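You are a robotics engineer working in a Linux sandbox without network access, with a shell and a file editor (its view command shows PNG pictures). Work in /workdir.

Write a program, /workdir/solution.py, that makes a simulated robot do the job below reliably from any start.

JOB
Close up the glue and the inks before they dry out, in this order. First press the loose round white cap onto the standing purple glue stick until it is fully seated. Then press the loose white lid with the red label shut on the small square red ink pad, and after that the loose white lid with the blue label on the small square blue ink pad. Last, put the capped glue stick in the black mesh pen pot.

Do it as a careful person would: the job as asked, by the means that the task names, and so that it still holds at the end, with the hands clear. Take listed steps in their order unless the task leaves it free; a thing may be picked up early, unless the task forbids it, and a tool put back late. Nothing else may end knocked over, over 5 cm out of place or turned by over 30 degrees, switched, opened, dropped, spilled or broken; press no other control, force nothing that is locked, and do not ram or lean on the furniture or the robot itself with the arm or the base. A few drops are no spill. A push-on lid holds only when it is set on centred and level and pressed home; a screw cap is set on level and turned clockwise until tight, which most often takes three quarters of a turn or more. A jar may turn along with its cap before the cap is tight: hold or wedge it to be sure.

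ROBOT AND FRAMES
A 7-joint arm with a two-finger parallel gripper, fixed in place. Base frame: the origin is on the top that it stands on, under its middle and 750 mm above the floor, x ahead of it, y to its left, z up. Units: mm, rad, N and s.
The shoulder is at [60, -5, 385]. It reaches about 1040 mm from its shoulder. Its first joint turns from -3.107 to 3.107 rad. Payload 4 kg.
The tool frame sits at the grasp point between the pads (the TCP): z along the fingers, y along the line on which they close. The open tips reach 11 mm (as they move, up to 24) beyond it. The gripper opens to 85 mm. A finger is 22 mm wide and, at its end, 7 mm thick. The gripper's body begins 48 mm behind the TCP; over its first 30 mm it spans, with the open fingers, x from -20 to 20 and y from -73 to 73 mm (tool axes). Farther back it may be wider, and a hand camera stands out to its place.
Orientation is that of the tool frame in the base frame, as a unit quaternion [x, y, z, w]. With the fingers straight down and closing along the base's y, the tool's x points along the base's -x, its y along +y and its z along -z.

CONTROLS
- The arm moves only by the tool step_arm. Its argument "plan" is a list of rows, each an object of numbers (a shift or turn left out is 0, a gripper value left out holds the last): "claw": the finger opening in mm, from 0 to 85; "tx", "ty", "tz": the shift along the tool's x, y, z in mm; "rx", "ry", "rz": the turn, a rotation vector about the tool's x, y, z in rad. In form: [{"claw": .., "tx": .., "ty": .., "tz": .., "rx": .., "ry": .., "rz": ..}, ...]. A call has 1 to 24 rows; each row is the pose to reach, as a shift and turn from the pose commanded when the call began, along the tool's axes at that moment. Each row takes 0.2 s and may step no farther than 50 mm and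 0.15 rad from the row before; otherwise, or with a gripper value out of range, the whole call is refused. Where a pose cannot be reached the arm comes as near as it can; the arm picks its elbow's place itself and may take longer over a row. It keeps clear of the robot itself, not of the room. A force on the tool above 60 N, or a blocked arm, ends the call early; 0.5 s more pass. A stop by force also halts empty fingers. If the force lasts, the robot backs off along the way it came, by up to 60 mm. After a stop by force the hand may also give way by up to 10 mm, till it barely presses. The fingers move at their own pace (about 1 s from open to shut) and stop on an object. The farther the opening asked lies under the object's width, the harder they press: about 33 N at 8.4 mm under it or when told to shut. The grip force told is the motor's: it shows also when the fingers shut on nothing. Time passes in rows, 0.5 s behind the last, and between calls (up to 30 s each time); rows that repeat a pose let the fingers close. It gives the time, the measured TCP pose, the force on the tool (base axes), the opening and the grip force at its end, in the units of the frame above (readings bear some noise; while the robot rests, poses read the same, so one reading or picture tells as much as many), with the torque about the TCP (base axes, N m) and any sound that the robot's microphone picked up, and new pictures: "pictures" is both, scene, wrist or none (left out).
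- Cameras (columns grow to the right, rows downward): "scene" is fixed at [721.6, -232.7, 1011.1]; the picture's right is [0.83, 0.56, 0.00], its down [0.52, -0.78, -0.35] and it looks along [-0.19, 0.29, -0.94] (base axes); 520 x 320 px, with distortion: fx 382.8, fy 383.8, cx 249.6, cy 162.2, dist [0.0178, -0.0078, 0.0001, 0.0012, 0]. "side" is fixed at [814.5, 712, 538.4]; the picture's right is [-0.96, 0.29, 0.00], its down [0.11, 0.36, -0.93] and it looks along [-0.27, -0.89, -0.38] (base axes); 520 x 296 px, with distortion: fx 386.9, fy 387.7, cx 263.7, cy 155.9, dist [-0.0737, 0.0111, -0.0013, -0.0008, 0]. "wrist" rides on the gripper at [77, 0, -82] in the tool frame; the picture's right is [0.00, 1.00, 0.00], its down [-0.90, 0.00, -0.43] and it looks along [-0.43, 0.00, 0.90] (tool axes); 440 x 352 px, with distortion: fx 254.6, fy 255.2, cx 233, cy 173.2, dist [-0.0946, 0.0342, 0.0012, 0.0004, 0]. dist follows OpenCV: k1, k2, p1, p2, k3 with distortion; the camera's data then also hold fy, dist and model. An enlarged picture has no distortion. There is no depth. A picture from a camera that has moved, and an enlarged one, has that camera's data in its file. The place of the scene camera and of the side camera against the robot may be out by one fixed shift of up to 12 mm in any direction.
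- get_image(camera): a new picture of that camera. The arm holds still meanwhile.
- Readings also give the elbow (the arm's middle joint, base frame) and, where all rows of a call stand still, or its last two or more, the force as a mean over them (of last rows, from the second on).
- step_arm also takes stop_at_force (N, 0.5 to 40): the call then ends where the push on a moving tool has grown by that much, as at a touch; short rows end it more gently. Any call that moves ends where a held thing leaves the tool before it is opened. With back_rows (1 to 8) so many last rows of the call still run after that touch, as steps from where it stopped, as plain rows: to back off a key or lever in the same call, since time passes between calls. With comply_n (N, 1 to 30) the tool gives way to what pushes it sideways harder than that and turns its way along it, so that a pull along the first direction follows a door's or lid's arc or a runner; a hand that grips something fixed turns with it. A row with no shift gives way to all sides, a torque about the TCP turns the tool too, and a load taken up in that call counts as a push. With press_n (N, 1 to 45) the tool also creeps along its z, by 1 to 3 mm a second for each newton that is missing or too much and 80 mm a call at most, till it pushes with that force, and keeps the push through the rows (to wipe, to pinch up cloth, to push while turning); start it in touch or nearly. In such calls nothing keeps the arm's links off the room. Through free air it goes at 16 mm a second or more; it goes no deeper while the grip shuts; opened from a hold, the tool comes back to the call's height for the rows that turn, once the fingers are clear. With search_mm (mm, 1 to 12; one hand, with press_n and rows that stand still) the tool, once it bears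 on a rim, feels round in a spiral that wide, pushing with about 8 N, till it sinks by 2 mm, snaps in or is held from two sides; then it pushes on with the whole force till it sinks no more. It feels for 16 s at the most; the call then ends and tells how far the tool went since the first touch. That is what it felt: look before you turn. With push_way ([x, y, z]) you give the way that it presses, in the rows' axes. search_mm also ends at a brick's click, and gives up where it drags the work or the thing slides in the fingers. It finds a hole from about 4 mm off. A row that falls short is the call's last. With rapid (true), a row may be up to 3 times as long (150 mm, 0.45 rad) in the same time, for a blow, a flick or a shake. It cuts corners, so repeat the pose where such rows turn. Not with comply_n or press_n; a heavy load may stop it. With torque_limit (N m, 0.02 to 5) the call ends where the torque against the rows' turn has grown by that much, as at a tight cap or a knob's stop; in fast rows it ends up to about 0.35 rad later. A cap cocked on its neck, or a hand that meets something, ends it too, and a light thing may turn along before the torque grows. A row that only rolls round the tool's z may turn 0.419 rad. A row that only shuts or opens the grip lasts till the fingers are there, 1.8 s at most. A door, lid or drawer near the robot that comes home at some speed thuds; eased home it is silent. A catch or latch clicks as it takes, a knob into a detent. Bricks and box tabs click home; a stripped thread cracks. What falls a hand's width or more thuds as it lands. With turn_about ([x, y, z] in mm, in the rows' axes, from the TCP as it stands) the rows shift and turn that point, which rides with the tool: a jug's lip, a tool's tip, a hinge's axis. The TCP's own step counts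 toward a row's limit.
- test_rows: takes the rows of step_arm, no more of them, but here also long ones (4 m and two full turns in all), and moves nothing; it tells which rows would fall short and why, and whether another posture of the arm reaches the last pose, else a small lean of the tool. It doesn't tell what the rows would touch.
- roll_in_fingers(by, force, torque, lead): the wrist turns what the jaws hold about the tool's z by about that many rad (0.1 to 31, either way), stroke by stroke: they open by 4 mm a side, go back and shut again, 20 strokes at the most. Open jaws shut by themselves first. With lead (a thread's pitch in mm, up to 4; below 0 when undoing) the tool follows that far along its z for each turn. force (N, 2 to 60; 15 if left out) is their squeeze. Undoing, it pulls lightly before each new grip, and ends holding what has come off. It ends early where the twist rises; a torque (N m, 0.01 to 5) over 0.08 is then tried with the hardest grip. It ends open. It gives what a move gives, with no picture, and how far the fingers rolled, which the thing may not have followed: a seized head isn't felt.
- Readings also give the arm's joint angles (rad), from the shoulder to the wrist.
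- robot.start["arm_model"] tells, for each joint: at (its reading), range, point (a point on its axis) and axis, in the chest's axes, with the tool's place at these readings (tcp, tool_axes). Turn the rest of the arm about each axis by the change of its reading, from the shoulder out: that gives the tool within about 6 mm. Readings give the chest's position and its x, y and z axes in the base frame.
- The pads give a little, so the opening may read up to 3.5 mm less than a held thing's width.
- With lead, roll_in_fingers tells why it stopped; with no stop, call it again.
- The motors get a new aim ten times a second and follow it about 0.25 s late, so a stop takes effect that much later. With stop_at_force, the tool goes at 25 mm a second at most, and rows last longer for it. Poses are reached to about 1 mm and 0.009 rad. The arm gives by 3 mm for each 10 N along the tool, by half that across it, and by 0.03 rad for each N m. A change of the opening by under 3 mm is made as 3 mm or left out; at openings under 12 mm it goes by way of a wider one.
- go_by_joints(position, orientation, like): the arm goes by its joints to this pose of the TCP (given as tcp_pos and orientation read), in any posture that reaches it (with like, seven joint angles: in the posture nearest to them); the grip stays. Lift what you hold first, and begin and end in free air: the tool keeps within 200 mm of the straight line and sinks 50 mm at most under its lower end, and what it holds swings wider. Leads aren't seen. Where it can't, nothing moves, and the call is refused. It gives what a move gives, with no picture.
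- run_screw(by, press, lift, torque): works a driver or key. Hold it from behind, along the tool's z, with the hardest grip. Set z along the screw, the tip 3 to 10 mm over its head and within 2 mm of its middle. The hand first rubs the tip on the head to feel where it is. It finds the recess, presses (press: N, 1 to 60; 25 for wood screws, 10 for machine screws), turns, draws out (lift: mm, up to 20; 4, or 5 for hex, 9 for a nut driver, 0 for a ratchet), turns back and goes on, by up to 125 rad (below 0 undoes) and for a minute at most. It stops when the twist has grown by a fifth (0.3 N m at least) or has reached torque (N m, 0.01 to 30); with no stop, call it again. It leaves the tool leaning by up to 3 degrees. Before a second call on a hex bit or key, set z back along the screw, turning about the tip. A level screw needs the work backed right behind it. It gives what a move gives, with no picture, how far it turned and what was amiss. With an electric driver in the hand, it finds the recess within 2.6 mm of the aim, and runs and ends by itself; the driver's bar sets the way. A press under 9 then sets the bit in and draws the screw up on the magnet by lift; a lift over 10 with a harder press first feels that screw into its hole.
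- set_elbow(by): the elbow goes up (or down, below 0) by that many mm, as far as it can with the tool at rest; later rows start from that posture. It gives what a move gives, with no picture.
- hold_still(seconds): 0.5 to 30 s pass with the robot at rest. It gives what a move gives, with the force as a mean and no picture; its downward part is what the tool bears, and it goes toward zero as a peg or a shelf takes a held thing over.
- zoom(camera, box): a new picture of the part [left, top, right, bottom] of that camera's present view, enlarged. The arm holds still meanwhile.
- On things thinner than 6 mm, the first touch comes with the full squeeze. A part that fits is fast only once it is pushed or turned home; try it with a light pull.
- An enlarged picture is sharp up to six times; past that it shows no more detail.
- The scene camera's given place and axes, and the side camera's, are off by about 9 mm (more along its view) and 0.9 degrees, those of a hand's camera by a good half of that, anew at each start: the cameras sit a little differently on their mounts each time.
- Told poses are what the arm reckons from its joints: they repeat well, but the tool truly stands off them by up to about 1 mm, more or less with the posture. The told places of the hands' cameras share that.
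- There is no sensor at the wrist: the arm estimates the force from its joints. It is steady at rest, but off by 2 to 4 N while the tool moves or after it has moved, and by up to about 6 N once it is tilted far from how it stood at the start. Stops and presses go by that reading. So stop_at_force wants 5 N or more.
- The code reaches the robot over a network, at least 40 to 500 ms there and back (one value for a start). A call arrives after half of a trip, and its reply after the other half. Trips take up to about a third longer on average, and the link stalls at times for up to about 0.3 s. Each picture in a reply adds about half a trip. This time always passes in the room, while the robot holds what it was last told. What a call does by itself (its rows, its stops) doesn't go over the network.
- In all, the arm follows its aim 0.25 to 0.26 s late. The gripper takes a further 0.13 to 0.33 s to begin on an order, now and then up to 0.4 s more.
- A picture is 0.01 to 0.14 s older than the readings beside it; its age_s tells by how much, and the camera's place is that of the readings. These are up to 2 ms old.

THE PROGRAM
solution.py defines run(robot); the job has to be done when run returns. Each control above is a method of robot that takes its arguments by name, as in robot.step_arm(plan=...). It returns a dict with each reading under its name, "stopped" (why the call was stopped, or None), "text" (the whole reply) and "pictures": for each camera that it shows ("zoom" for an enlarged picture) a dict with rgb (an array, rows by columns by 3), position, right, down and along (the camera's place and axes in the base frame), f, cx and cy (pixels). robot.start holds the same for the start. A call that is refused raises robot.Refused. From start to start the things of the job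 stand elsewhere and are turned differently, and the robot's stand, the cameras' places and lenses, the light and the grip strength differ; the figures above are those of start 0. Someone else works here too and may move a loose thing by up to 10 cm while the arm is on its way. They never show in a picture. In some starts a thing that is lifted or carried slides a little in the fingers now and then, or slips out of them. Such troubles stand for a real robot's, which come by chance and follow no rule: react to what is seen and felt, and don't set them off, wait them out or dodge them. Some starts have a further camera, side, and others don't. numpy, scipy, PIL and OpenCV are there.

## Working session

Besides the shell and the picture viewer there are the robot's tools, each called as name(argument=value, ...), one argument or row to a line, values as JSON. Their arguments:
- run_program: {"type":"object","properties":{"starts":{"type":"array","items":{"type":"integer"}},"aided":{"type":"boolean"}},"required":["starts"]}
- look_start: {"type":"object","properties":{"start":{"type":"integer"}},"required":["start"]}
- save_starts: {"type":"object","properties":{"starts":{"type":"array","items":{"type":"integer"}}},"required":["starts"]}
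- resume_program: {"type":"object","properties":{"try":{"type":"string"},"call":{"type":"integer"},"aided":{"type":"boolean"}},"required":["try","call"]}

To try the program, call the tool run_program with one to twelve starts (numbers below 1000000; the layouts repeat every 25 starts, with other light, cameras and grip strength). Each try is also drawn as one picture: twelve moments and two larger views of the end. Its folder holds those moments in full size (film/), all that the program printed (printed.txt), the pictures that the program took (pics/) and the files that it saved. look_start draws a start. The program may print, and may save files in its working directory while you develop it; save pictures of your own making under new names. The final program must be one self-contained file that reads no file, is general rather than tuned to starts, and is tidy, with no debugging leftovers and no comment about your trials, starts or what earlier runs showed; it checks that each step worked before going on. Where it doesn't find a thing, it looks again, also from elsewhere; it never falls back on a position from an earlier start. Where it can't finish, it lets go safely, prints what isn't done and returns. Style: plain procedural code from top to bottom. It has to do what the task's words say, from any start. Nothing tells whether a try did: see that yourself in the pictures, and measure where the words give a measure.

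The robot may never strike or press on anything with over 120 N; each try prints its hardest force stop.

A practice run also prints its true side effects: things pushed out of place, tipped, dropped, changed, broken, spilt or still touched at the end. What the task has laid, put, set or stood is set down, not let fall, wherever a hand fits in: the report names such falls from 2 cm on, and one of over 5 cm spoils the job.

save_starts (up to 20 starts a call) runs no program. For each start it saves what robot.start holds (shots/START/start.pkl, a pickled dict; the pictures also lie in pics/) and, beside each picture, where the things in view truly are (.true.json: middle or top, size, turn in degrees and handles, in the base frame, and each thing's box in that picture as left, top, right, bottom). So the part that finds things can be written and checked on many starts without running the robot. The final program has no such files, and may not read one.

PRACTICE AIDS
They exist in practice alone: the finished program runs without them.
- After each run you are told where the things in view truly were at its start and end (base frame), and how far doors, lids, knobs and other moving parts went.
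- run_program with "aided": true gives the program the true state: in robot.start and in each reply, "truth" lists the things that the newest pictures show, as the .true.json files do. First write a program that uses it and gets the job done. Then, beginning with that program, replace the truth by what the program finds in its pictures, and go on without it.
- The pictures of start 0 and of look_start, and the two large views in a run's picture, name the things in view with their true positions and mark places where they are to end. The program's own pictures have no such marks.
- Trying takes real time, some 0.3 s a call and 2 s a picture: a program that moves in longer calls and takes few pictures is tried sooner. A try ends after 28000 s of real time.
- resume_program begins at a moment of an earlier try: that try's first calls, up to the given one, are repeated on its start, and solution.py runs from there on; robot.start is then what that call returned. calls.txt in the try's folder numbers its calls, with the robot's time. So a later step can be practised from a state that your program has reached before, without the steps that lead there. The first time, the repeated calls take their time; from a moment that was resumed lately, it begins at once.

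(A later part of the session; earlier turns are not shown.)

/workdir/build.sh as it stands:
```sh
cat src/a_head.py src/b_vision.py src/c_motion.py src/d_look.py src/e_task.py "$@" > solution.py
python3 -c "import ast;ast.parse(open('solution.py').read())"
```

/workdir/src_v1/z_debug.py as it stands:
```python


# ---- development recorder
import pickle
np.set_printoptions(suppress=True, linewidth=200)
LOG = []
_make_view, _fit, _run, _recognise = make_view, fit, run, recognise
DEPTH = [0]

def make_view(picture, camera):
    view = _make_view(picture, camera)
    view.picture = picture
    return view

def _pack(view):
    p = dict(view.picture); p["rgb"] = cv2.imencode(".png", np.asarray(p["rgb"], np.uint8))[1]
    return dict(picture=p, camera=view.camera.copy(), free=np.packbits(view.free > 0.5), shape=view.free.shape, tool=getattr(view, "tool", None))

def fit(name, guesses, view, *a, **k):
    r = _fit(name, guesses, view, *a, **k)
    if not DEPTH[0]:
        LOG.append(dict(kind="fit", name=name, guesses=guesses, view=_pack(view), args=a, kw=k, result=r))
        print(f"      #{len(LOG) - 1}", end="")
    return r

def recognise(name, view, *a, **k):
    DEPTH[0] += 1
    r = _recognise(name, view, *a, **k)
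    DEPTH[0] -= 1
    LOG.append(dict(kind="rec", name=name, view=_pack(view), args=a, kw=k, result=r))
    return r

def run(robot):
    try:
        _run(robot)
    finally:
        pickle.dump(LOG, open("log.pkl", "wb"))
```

run_program(
  starts=[40,41,42,43,44,45,46,47,48,49],
)

```text
start 40: the program ran to its end; ended at 246 s after 193 calls; force stops 0; side effects: none; picture: runs/048_start40/film.png
truly, at the start (base frame, mm): purple glue stick middle [538.0, 105.0, 44.0], turned -74.0 degrees; red ink pad middle [516.0, 203.0, 10.0], turned 41.0 degrees; blue ink pad middle [736.0, -90.0, 10.0], turned -118.0 degrees; pen pot middle [257.0, 223.0, 49.0], turned -41.0 degrees; dog stamp middle [551.0, 372.0, 19.0], turned 0.0 degrees; white card scrap middle [439.0, 283.0, 0.0], its own corners [[385.0, 241.0, 0.0], [493.0, 241.0, 0.0], [494.0, 325.0, 0.0], [386.0, 325.0, 0.0]], 100% lying open; large acrylic block middle [553.0, 373.0, 9.0], turned -180.0 degrees; small acrylic block middle [570.0, 286.0, 12.0], turned 5.0 degrees; brown ink pad lid middle [388.0, 522.0, 18.0], turned 33.0 degrees
truly, at the end (base frame, mm): purple glue stick middle [258.0, 223.0, 48.0], turned -28.0 degrees; red ink pad middle [517.0, 204.0, 10.0], turned 41.0 degrees; blue ink pad middle [735.0, -90.0, 10.0], turned -118.0 degrees; pen pot middle [257.0, 223.0, 49.0], turned -41.0 degrees; purple glue stick cap middle [258.0, 223.0, 87.0], turned 45.0 degrees; white card scrap middle [439.0, 283.0, 0.0], its own corners [[385.0, 241.0, 0.0], [493.0, 241.0, 0.0], [494.0, 325.0, 0.0], [386.0, 325.0, 0.0]], 100% lying open; red ink pad lid middle [517.0, 204.0, 18.0], turned 41.0 degrees; stamping platform lid middle [10.0, 245.0, 14.0],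 turned to -0.3 degrees (shut 0.0, open 180.0); woof word stamp middle [15.0, 265.0, 10.0], turned 180.0 degrees; kraft card offcut middle [90.0, 425.0, 0.0], its own corners [[50.0, 431.0, 0.0], [105.0, 388.0, 0.0], [130.0, 419.0, 0.0], [75.0, 462.0, 0.0]], 100% lying open; stamping platform middle [10.0, 249.0, 9.0], turned 0.0 degrees; brown ink pad lid middle [388.0, 522.0, 18.0], turned 33.0 degrees; small acrylic block middle [570.0, 286.0, 12.0], turned 5.0 degrees; dog stamp middle [551.0, 372.0, 19.0], turned 0.0 degrees; brown ink pad middle [388.0, 522.0, 10.0], turned 33.0 degrees; large acrylic block middle [553.0, 373.0, 9.0], turned -180.0 degrees
truly, parts that move: stamping platform lid turns from 0 (shut) to 180 (open) degrees: -0.3 at the start, -0.3 to -0.3 on the way, -0.3 at the end; stamp case lid turns from 0 (shut) to 178 (open) degrees: -0 at the start, -0 to -0 on the way, -0 at the end
The job is done.

start 41: the program ran to its end; ended at 268 s after 177 calls; force stops 0; side effects: none; picture: runs/048_start41/film.png
truly, at the start (base frame, mm): purple glue stick middle [638.0, 541.0, 44.0], turned -34.0 degrees; red ink pad middle [586.0, 298.0, 10.0], turned -95.0 degrees; blue ink pad middle [420.0, 368.0, 10.0], turned 132.0 degrees; pen pot middle [724.0, 436.0, 49.0], turned 99.0 degrees; small acrylic block middle [542.0, 137.0, 12.0], turned -130.0 degrees; purple glue stick cap middle [467.0, 325.0, 15.0], turned -135.0 degrees; red ink pad lid middle [339.0, 127.0, 6.0], turned -135.0 degrees; dog stamp middle [616.0, 90.0, 19.0], turned -135.0 degrees; large acrylic block middle [615.0, 87.0, 9.0], turned 45.0 degrees; white card scrap middle [632.0, 232.0, 0.0], its own corners [[641.0, 300.0, 0.0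], [564.0, 224.0, 0.0], [623.0, 164.0, 0.0], [700.0, 240.0, 0.0]], 100% lying open; black ink pad middle [549.0, 12.0, 11.0], turned -153.0 degrees; black ink pad lid middle [549.0, 12.0, 6.0], turned -153.0 degrees; blue ink pad lid middle [247.0, 233.0, 6.0], turned -135.0 degrees; stamp scrubbing pad middle [290.0, -21.0, 7.0], turned -135.0 degrees
truly, at the end (base frame, mm): purple glue stick middle [723.0, 436.0, 48.0], turned -48.0 degrees; red ink pad middle [587.0, 298.0, 10.0], turned -95.0 degrees; blue ink pad middle [420.0, 369.0, 10.0], turned 132.0 degrees; pen pot middle [724.0, 436.0, 49.0], turned 99.0 degrees; purple glue stick cap middle [723.0, 436.0, 87.0], turned -74.0 degrees; red ink pad lid middle [587.0, 298.0, 18.0], turned 175.0 degrees; white card scrap middle [632.0, 232.0, 0.0], its own corners [[641.0, 300.0, 0.0], [564.0, 224.0, 0.0], [623.0, 164.0, 0.0], [700.0, 240.0, 0.0]], 100% lying open; blue ink pad lid middle [420.0, 369.0, 18.0], turned -138.0 degrees; small acrylic block middle [542.0, 137.0, 12.0], turned -130.0 degrees; dog stamp middle [616.0, 90.0, 19.0], turned -135.0 degrees; large acrylic block middle [615.0, 87.0, 9.0], turned 45.0 degrees; stamping platform lid middle [908.0, 563.0, 14.0], turned to -0.3 degrees (shut 0.0, open 180.0); brown ink pad lid middle [837.0, 99.0, 18.0], turned -102.0 degrees; woof word stamp middle [919.0, 545.0, 10.0], turned 45.0 degrees; brown ink pad middle [837.0, 99.0, 10.0], turned -102.0 degrees; stamping platform middle [911.0, 559.0, 9.0], turned -135.0 degrees
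truly, parts that move: stamping platform lid turns from 0 (shut) to 180 (open) degrees: -0.3 at the start, -0.3 to -0.3 on the way, -0.3 at the end; stamp case lid turns from 0 (shut) to 178 (open) degrees: -0 at the start, -0 to -0 on the way, -0 at the end
The job is done.

start 42: the program ran to its end; ended at 213 s after 185 calls; force stops 0; side effects: none; picture: runs/048_start42/film.png
truly, at the start (base frame, mm): purple glue stick middle [831.0, -234.0, 44.0], turned -68.0 degrees; red ink pad middle [670.0, -183.0, 10.0], turned 86.0 degrees; blue ink pad middle [544.0, 7.0, 10.0], turned -151.0 degrees; pen pot middle [811.0, -44.0, 49.0], turned -156.0 degrees
truly, at the end (base frame, mm): purple glue stick middle [812.0, -44.0, 48.0], turned -54.0 degrees; red ink pad middle [670.0, -184.0, 10.0], turned 86.0 degrees; blue ink pad middle [545.0, 6.0, 10.0], turned -151.0 degrees; pen pot middle [811.0, -44.0, 49.0], turned -156.0 degrees; purple glue stick cap middle [812.0, -44.0, 87.0], turned -164.0 degrees; blue ink pad lid middle [545.0, 6.0, 18.0], turned -152.0 degrees; red ink pad lid middle [670.0, -184.0, 18.0], turned 176.0 degrees; white card scrap middle [610.0, -283.0, 0.0], its own corners [[665.0, -242.0, 0.0], [557.0, -241.0, 0.0], [556.0, -325.0, 0.0], [664.0, -326.0, 0.0]], 100% lying open; small acrylic block middle [480.0, -286.0, 12.0], turned -175.0 degrees; dog stamp middle [498.0, -372.0, 19.0], turned 180.0 degrees; large acrylic block middle [497.0, -373.0, 9.0], turned 0.0 degrees; stamping platform lid middle [1040.0, -245.0, 14.0], turned to -0.3 degrees (shut 0.0, open 180.0)
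truly, parts that move: stamping platform lid turns from 0 (shut) to 180 (open) degrees: -0.3 at the start, -0.3 to -0.3 on the way, -0.3 at the end; stamp case lid turns from 0 (shut) to 178 (open) degrees: -0 at the start, -0 to -0 on the way, -0 at the end
The job is done.

start 43: the program ran to its end; ended at 234 s after 179 calls; force stops 0; side effects: none; picture: runs/048_start43/film.png
truly, at the start (base frame, mm): purple glue stick middle [245.0, 259.0, 44.0], turned -174.0 degrees; red ink pad middle [572.0, 190.0, 10.0], turned -171.0 degrees; blue ink pad middle [440.0, 173.0, 10.0], turned -161.0 degrees; pen pot middle [144.0, 278.0, 49.0], turned 108.0 degrees; white card scrap middle [389.0, 283.0, 0.0], its own corners [[335.0, 241.0, 0.0], [443.0, 241.0, 0.0], [444.0, 325.0, 0.0], [336.0, 325.0, 0.0]], 100% lying open; brown ink pad lid middle [338.0, 522.0, 18.0], turned 33.0 degrees; dog stamp middle [501.0, 372.0, 19.0], turned 0.0 degrees; brown ink pad middle [338.0, 522.0, 10.0], turned 33.0 degrees; large acrylic block middle [503.0, 373.0, 9.0], turned -180.0 degrees; small acrylic block middle [520.0, 286.0, 12.0], turned 5.0 degrees
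truly, at the end (base frame, mm): purple glue stick middle [144.0, 278.0, 48.0], turned -159.0 degrees; red ink pad middle [572.0, 190.0, 10.0], turned -171.0 degrees; blue ink pad middle [441.0, 174.0, 10.0], turned -161.0 degrees; pen pot middle [144.0, 278.0, 49.0], turned 108.0 degrees; purple glue stick cap middle [144.0, 278.0, 87.0], turned 0.0 degrees; kraft card offcut middle [40.0, 425.0, 0.0], its own corners [[0.0, 431.0, 0.0], [55.0, 388.0, 0.0], [80.0, 419.0, 0.0], [25.0, 462.0, 0.0]], 100% lying open; woof word stamp middle [-35.0, 265.0, 10.0], turned 180.0 degrees; stamping platform lid middle [-40.0, 245.0, 14.0], turned to -0.3 degrees (shut 0.0, open 180.0); stamping platform middle [-40.0, 249.0, 9.0], turned 0.0 degrees; white card scrap middle [389.0, 283.0, 0.0], its own corners [[335.0, 241.0, 0.0], [443.0, 241.0, 0.0], [444.0, 325.0, 0.0], [336.0, 325.0, 0.0]], 100% lying open; brown ink pad lid middle [338.0, 522.0, 18.0], turned 33.0 degrees; brown ink pad middle [338.0, 522.0, 10.0], turned 33.0 degrees; red card offcut middle [-40.0, 515.0, 0.0], its own corners [[-75.0, 482.0, 0.0], [8.0, 519.0, 0.0], [-5.0, 548.0, 0.0], [-88.0, 511.0, 0.0]], 100% lying open; blue ink pad lid middle [441.0, 174.0, 18.0], turned 19.0 degrees; gift box roof middle [40.0, 651.0, 69.0], turned to -0.0 degrees (shut 0.0, open 200.0); red marker middle [225.0, 623.0, 6.0], turned 93.0 degrees
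truly, parts that move: stamping platform lid turns from 0 (shut) to 180 (open) degrees: -0.3 at the start, -0.3 to -0.3 on the way, -0.3 at the end; stamp case lid turns from 0 (shut) to 178 (open) degrees: -0 at the start, -0 to -0 on the way, -0 at the end; gift box roof turns from 0 (shut) to 200 (open) degrees: -0 at the start, -0 to -0 on the way, -0 at the end
The job is done.

start 44: the program ran to its end; ended at 252 s after 183 calls; force stops 0; side effects: none; picture: runs/048_start44/film.png
truly, at the start (base frame, mm): purple glue stick middle [341.0, -24.0, 44.0], turned 5.0 degrees; red ink pad middle [284.0, 204.0, 10.0], turned 155.0 degrees; blue ink pad middle [369.0, 188.0, 10.0], turned 84.0 degrees; pen pot middle [167.0, 228.0, 49.0], turned -166.0 degrees; brown ink pad lid middle [288.0, 522.0, 18.0], turned 33.0 degrees; brown ink pad middle [288.0, 522.0, 10.0], turned 33.0 degrees; white card scrap middle [339.0, 283.0, 0.0], its own corners [[285.0, 241.0, 0.0], [393.0, 241.0, 0.0], [394.0, 325.0, 0.0], [286.0, 325.0, 0.0]], 100% lying open; dog stamp middle [451.0, 372.0, 19.0], turned 0.0 degrees; gold ink pad lid middle [378.0, 556.0, 18.0], turned -21.0 degrees; large acrylic block middle [453.0, 373.0, 9.0], turned -180.0 degrees; gold ink pad middle [378.0, 556.0, 10.0], turned -21.0 degrees; red marker cap middle [233.0, 628.0, 7.0], turned 93.0 degrees; small acrylic block middle [470.0, 286.0, 12.0], turned 5.0 degrees
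truly, at the end (base frame, mm): purple glue stick middle [168.0, 228.0, 48.0], turned 79.0 degrees; red ink pad middle [285.0, 204.0, 10.0], turned 155.0 degrees; blue ink pad middle [369.0, 188.0, 10.0], turned 84.0 degrees; pen pot middle [167.0, 228.0, 49.0], turned -166.0 degrees; purple glue stick cap middle [168.0, 228.0, 87.0], turned 60.0 degrees; red ink pad lid middle [285.0, 204.0, 18.0], turned -25.0 degrees; white card scrap middle [339.0, 283.0, 0.0], its own corners [[285.0, 241.0, 0.0], [393.0, 241.0, 0.0], [394.0, 325.0, 0.0], [286.0, 325.0, 0.0]], 100% lying open; blue ink pad lid middle [369.0, 188.0, 18.0], turned -6.0 degrees; woof word stamp middle [-85.0, 265.0, 10.0], turned 180.0 degrees; stamping platform lid middle [-90.0, 245.0, 14.0], turned to -0.3 degrees (shut 0.0, open 180.0); kraft card offcut middle [-10.0, 425.0, 0.0], its own corners [[-50.0, 431.0, 0.0], [5.0, 388.0, 0.0], [30.0, 419.0, 0.0], [-25.0, 462.0, 0.0]], 100% lying open; stamping platform middle [-90.0, 249.0, 9.0], turned 0.0 degrees; brown ink pad lid middle [288.0, 522.0, 18.0], turned 33.0 degrees; dog stamp middle [451.0, 372.0, 19.0], turned 0.0 degrees; small acrylic block middle [470.0, 286.0, 12.0], turned 5.0 degrees; brown ink pad middle [288.0, 522.0, 10.0], turned 33.0 degrees
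truly, parts that move: stamping platform lid turns from 0 (shut) to 180 (open) degrees: -0.3 at the start, -0.3 to -0.3 on the way, -0.3 at the end; stamp case lid turns from 0 (shut) to 178 (open) degrees: -0 at the start, -0 to -0 on the way, -0 at the end
The job is done.

start 45: the program ran to its end; ended at 2302 s after 1437 calls; force stops 1, the hardest at 87 N; side effects: purple glue/cap on the floor; picture: runs/048_start45/film.png
truly, at the start (base frame, mm): purple glue stick middle [627.0, 550.0, 44.0], turned -53.0 degrees; red ink pad middle [422.0, 407.0, 10.0], turned -166.0 degrees; blue ink pad middle [346.0, 239.0, 10.0], turned -34.0 degrees; pen pot middle [559.0, 400.0, 49.0], turned 121.0 degrees; purple glue stick cap middle [467.0, 325.0, 15.0], turned -135.0 degrees; blue ink pad lid middle [247.0, 233.0, 6.0], turned -135.0 degrees; red ink pad lid middle [339.0, 127.0, 6.0], turned -135.0 degrees; small acrylic block middle [542.0, 137.0, 12.0], turned -130.0 degrees
truly, at the end (base frame, mm): purple glue stick middle [628.0, 550.0, 44.0], turned -54.0 degrees; red ink pad middle [422.0, 407.0, 10.0], turned -166.0 degrees; blue ink pad middle [346.0, 239.0, 10.0], turned -34.0 degrees; pen pot middle [559.0, 400.0, 49.0], turned 121.0 degrees; black ink pad middle [549.0, 12.0, 11.0], turned -153.0 degrees; black ink pad lid middle [549.0, 12.0, 6.0], turned -153.0 degrees; dog stamp middle [616.0, 90.0, 19.0], turned -135.0 degrees; long acrylic block middle [655.0, -103.0, 9.0], turned -141.0 degrees; large acrylic block middle [615.0, 87.0, 9.0], turned 45.0 degrees; bone stamp middle [436.0, -115.0, 6.0], turned -135.0 degrees; square acrylic block middle [712.0, -40.0, 9.0], turned 45.0 degrees; small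 acrylic block middle [542.0, 137.0, 12.0], turned -130.0 degrees; stamp case lid middle [392.0, -130.0, 16.0], turned to -0.0 degrees (shut 0.0, open 178.0); stamp case middle [390.0, -128.0, 5.0], turned -135.0 degrees; heart stamp middle [377.0, -172.0, 6.0], turned -135.0 degrees; gold ink pad lid middle [798.0, 11.0, 18.0], turned -156.0 degrees
truly, parts that move: stamping platform lid turns from 0 (shut) to 180 (open) degrees: -0.3 at the start, -0.3 to -0.3 on the way, -0.3 at the end; stamp case lid turns from 0 (shut) to 178 (open) degrees: -0 at the start, -0 to -0 on the way, -0 at the end; mister pump head slides from 0 (shut) to 5 (open) mm: -0 at the start, -0 to -0 on the way, -0 at the end; heat tool switch slides from 0 (shut) to 14 (open) mm: 0 at the start, 0 to 0 on the way, 0 at the end; heart punch lever turns from 0 (shut) to 15 (open) degrees: -0 at the start, -0 to -0 on the way, -0 at the end; gift box roof turns from 0 (shut) to 200 (open) degrees: -0 at the start, -0 to -0 on the way, -0 at the end; bone punch lever turns from 0 (shut) to 15 (open) degrees: -0 at the start, -0 to -0 on the way, -0 at the end
The cap has slipped out of the fingers.
Not done: cap the glue stick; shut the red ink pad; shut the blue ink pad; put the glue stick in the pot.

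start 46: the program ran to its end; ended at 240 s after 200 calls; force stops 0; side effects: none; picture: runs/048_start46/film.png
truly, at the start (base frame, mm): purple glue stick middle [282.0, 460.0, 44.0], turned -127.0 degrees; red ink pad middle [435.0, 473.0, 10.0], turned -7.0 degrees; blue ink pad middle [341.0, 652.0, 10.0], turned 48.0 degrees; pen pot middle [158.0, 318.0, 49.0], turned -179.0 degrees; purple glue stick cap middle [382.0, 523.0, 15.0], turned 45.0 degrees
truly, at the end (base frame, mm): purple glue stick middle [158.0, 318.0, 48.0], turned -112.0 degrees; red ink pad middle [435.0, 472.0, 10.0], turned -7.0 degrees; blue ink pad middle [338.0, 651.0, 10.0], turned 47.0 degrees; pen pot middle [158.0, 318.0, 49.0], turned -179.0 degrees; purple glue stick cap middle [158.0, 318.0, 87.0], turned 12.0 degrees; stamping platform lid middle [-60.0, 286.0, 14.0], turned to -0.3 degrees (shut 0.0, open 180.0); woof word stamp middle [-71.0, 304.0, 10.0], turned -135.0 degrees; stamping platform middle [-63.0, 289.0, 9.0], turned 45.0 degrees; white card scrap middle [217.0, 617.0, 0.0], its own corners [[208.0, 549.0, 0.0], [285.0, 625.0, 0.0], [226.0, 685.0, 0.0], [149.0, 609.0, 0.0]], 100% lying open; red ink pad lid middle [435.0, 472.0, 18.0], turned 83.0 degrees; kraft card offcut middle [-131.0, 470.0, 0.0], its own corners [[-163.0, 446.0, 0.0], [-94.0, 455.0, 0.0], [-98.0, 494.0, 0.0], [-168.0, 486.0, 0.0]], 100% lying open; blue ink pad lid middle [338.0, 651.0, 18.0], turned 46.0 degrees
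truly, parts that move: stamping platform lid turns from 0 (shut) to 180 (open) degrees: -0.3 at the start, -0.3 to -0.3 on the way, -0.3 at the end; stamp case lid turns from 0 (shut) to 178 (open) degrees: -0 at the start, -0 to -0 on the way, -0 at the end
The job is done.

start 47: the program ran to its end; ended at 250 s after 178 calls; force stops 0; side effects: none; picture: runs/048_start47/film.png
truly, at the start (base frame, mm): purple glue stick middle [447.0, 594.0, 44.0], turned -139.0 degrees; red ink pad middle [551.0, 532.0, 10.0], turned 98.0 degrees; blue ink pad middle [482.0, 361.0, 10.0], turned -159.0 degrees; pen pot middle [167.0, 271.0, 49.0], turned -139.0 degrees
truly, at the end (base frame, mm): purple glue stick middle [167.0, 273.0, 48.0], turned -139.0 degrees; red ink pad middle [551.0, 533.0, 10.0], turned 98.0 degrees; blue ink pad middle [483.0, 362.0, 10.0], turned -159.0 degrees; pen pot middle [167.0, 271.0, 49.0], turned -139.0 degrees; purple glue stick cap middle [167.0, 273.0, 87.0], turned 31.0 degrees; stamping platform lid middle [-60.0, 286.0, 14.0], turned to -0.3 degrees (shut 0.0, open 180.0); stamping platform middle [-63.0, 289.0, 9.0], turned 45.0 degrees; woof word stamp middle [-71.0, 304.0, 10.0], turned -135.0 degrees; blue ink pad lid middle [483.0, 362.0, 18.0], turned 21.0 degrees; white card scrap middle [217.0, 617.0, 0.0], its own corners [[208.0, 549.0, 0.0], [285.0, 625.0, 0.0], [226.0, 685.0, 0.0], [149.0, 609.0, 0.0]], 100% lying open; kraft card offcut middle [-131.0, 470.0, 0.0], its own corners [[-163.0, 446.0, 0.0], [-94.0, 455.0, 0.0], [-98.0, 494.0, 0.0], [-168.0, 486.0, 0.0]], 100% lying open
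truly, parts that move: stamping platform lid turns from 0 (shut) to 180 (open) degrees: -0.3 at the start, -0.3 to -0.3 on the way, -0.3 at the end; stamp case lid turns from 0 (shut) to 178 (open) degrees: -0 at the start, -0 to -0 on the way, -0 at the end
The job is done.

start 48: the program ran to its end; ended at 238 s after 197 calls; force stops 0; side effects: none; picture: runs/048_start48/film.png
truly, at the start (base frame, mm): purple glue stick middle [288.0, 609.0, 44.0], turned -69.0 degrees; red ink pad middle [534.0, 684.0, 10.0], turned 164.0 degrees; blue ink pad middle [632.0, 576.0, 10.0], turned 94.0 degrees; pen pot middle [269.0, 201.0, 49.0], turned 113.0 degrees
truly, at the end (base frame, mm): purple glue stick middle [269.0, 201.0, 48.0], turned -99.0 degrees; red ink pad middle [535.0, 685.0, 10.0], turned 165.0 degrees; blue ink pad middle [630.0, 577.0, 10.0], turned 93.0 degrees; pen pot middle [269.0, 201.0, 49.0], turned 113.0 degrees; purple glue stick cap middle [269.0, 201.0, 87.0], turned 30.0 degrees; white card scrap middle [146.0, 546.0, 0.0], its own corners [[137.0, 478.0, 0.0], [214.0, 554.0, 0.0], [155.0, 614.0, 0.0], [78.0, 538.0, 0.0]], 100% lying open
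truly, parts that move: stamp case lid turns from 0 (shut) to 178 (open) degrees: -0 at the start, -0 to -0 on the way, -0 at the end; mister pump head slides from 0 (shut) to 5 (open) mm: -0 at the start, -0 to -0 on the way, -0 at the end; stamping platform lid turns from 0 (shut) to 180 (open) degrees: -0.3 at the start, -0.3 to -0.3 on the way, -0.3 at the end
The job is done.

start 49: the program ran to its end; ended at 258 s after 208 calls; force stops 0; side effects: none; picture: runs/048_start49/film.png
truly, at the start (base frame, mm): purple glue stick middle [555.0, -104.0, 44.0], turned -164.0 degrees; red ink pad middle [854.0, 48.0, 10.0], turned 0.0 degrees; blue ink pad middle [843.0, -28.0, 10.0], turned -132.0 degrees; pen pot middle [296.0, 84.0, 49.0], turned -99.0 degrees; purple glue stick cap middle [540.0, 100.0, 15.0], turned 0.0 degrees
truly, at the end (base frame, mm): purple glue stick middle [296.0, 84.0, 48.0], turned -133.0 degrees; red ink pad middle [853.0, 47.0, 10.0], turned 0.0 degrees; blue ink pad middle [844.0, -28.0, 10.0], turned -132.0 degrees; pen pot middle [296.0, 84.0, 49.0], turned -99.0 degrees; purple glue stick cap middle [296.0, 84.0, 87.0], turned -1.0 degrees; white card scrap middle [489.0, 283.0, 0.0], its own corners [[435.0, 241.0, 0.0], [543.0, 241.0, 0.0], [544.0, 325.0, 0.0], [436.0, 325.0, 0.0]], 100% lying open; stamping platform lid middle [60.0, 245.0, 14.0], turned to -0.3 degrees (shut 0.0, open 180.0); woof word stamp middle [65.0, 265.0, 10.0], turned 180.0 degrees; stamping platform middle [60.0, 249.0, 9.0], turned 0.0 degrees; small acrylic block middle [620.0, 286.0, 12.0], turned 5.0 degrees; kraft card offcut middle [140.0, 425.0, 0.0], its own corners [[100.0, 431.0, 0.0], [155.0, 388.0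, 0.0], [180.0, 419.0, 0.0], [125.0, 462.0, 0.0]], 100% lying open
truly, parts that move: stamping platform lid turns from 0 (shut) to 180 (open) degrees: -0.3 at the start, -0.3 to -0.3 on the way, -0.3 at the end; stamp case lid turns from 0 (shut) to 178 (open) degrees: -0 at the start, -0 to -0 on the way, -0 at the end; mister pump head slides from 0 (shut) to 5 (open) mm: -0 at the start, -0 to -0 on the way, -0 at the end
The blue lid has slipped out of the fingers.
The job is done.
```

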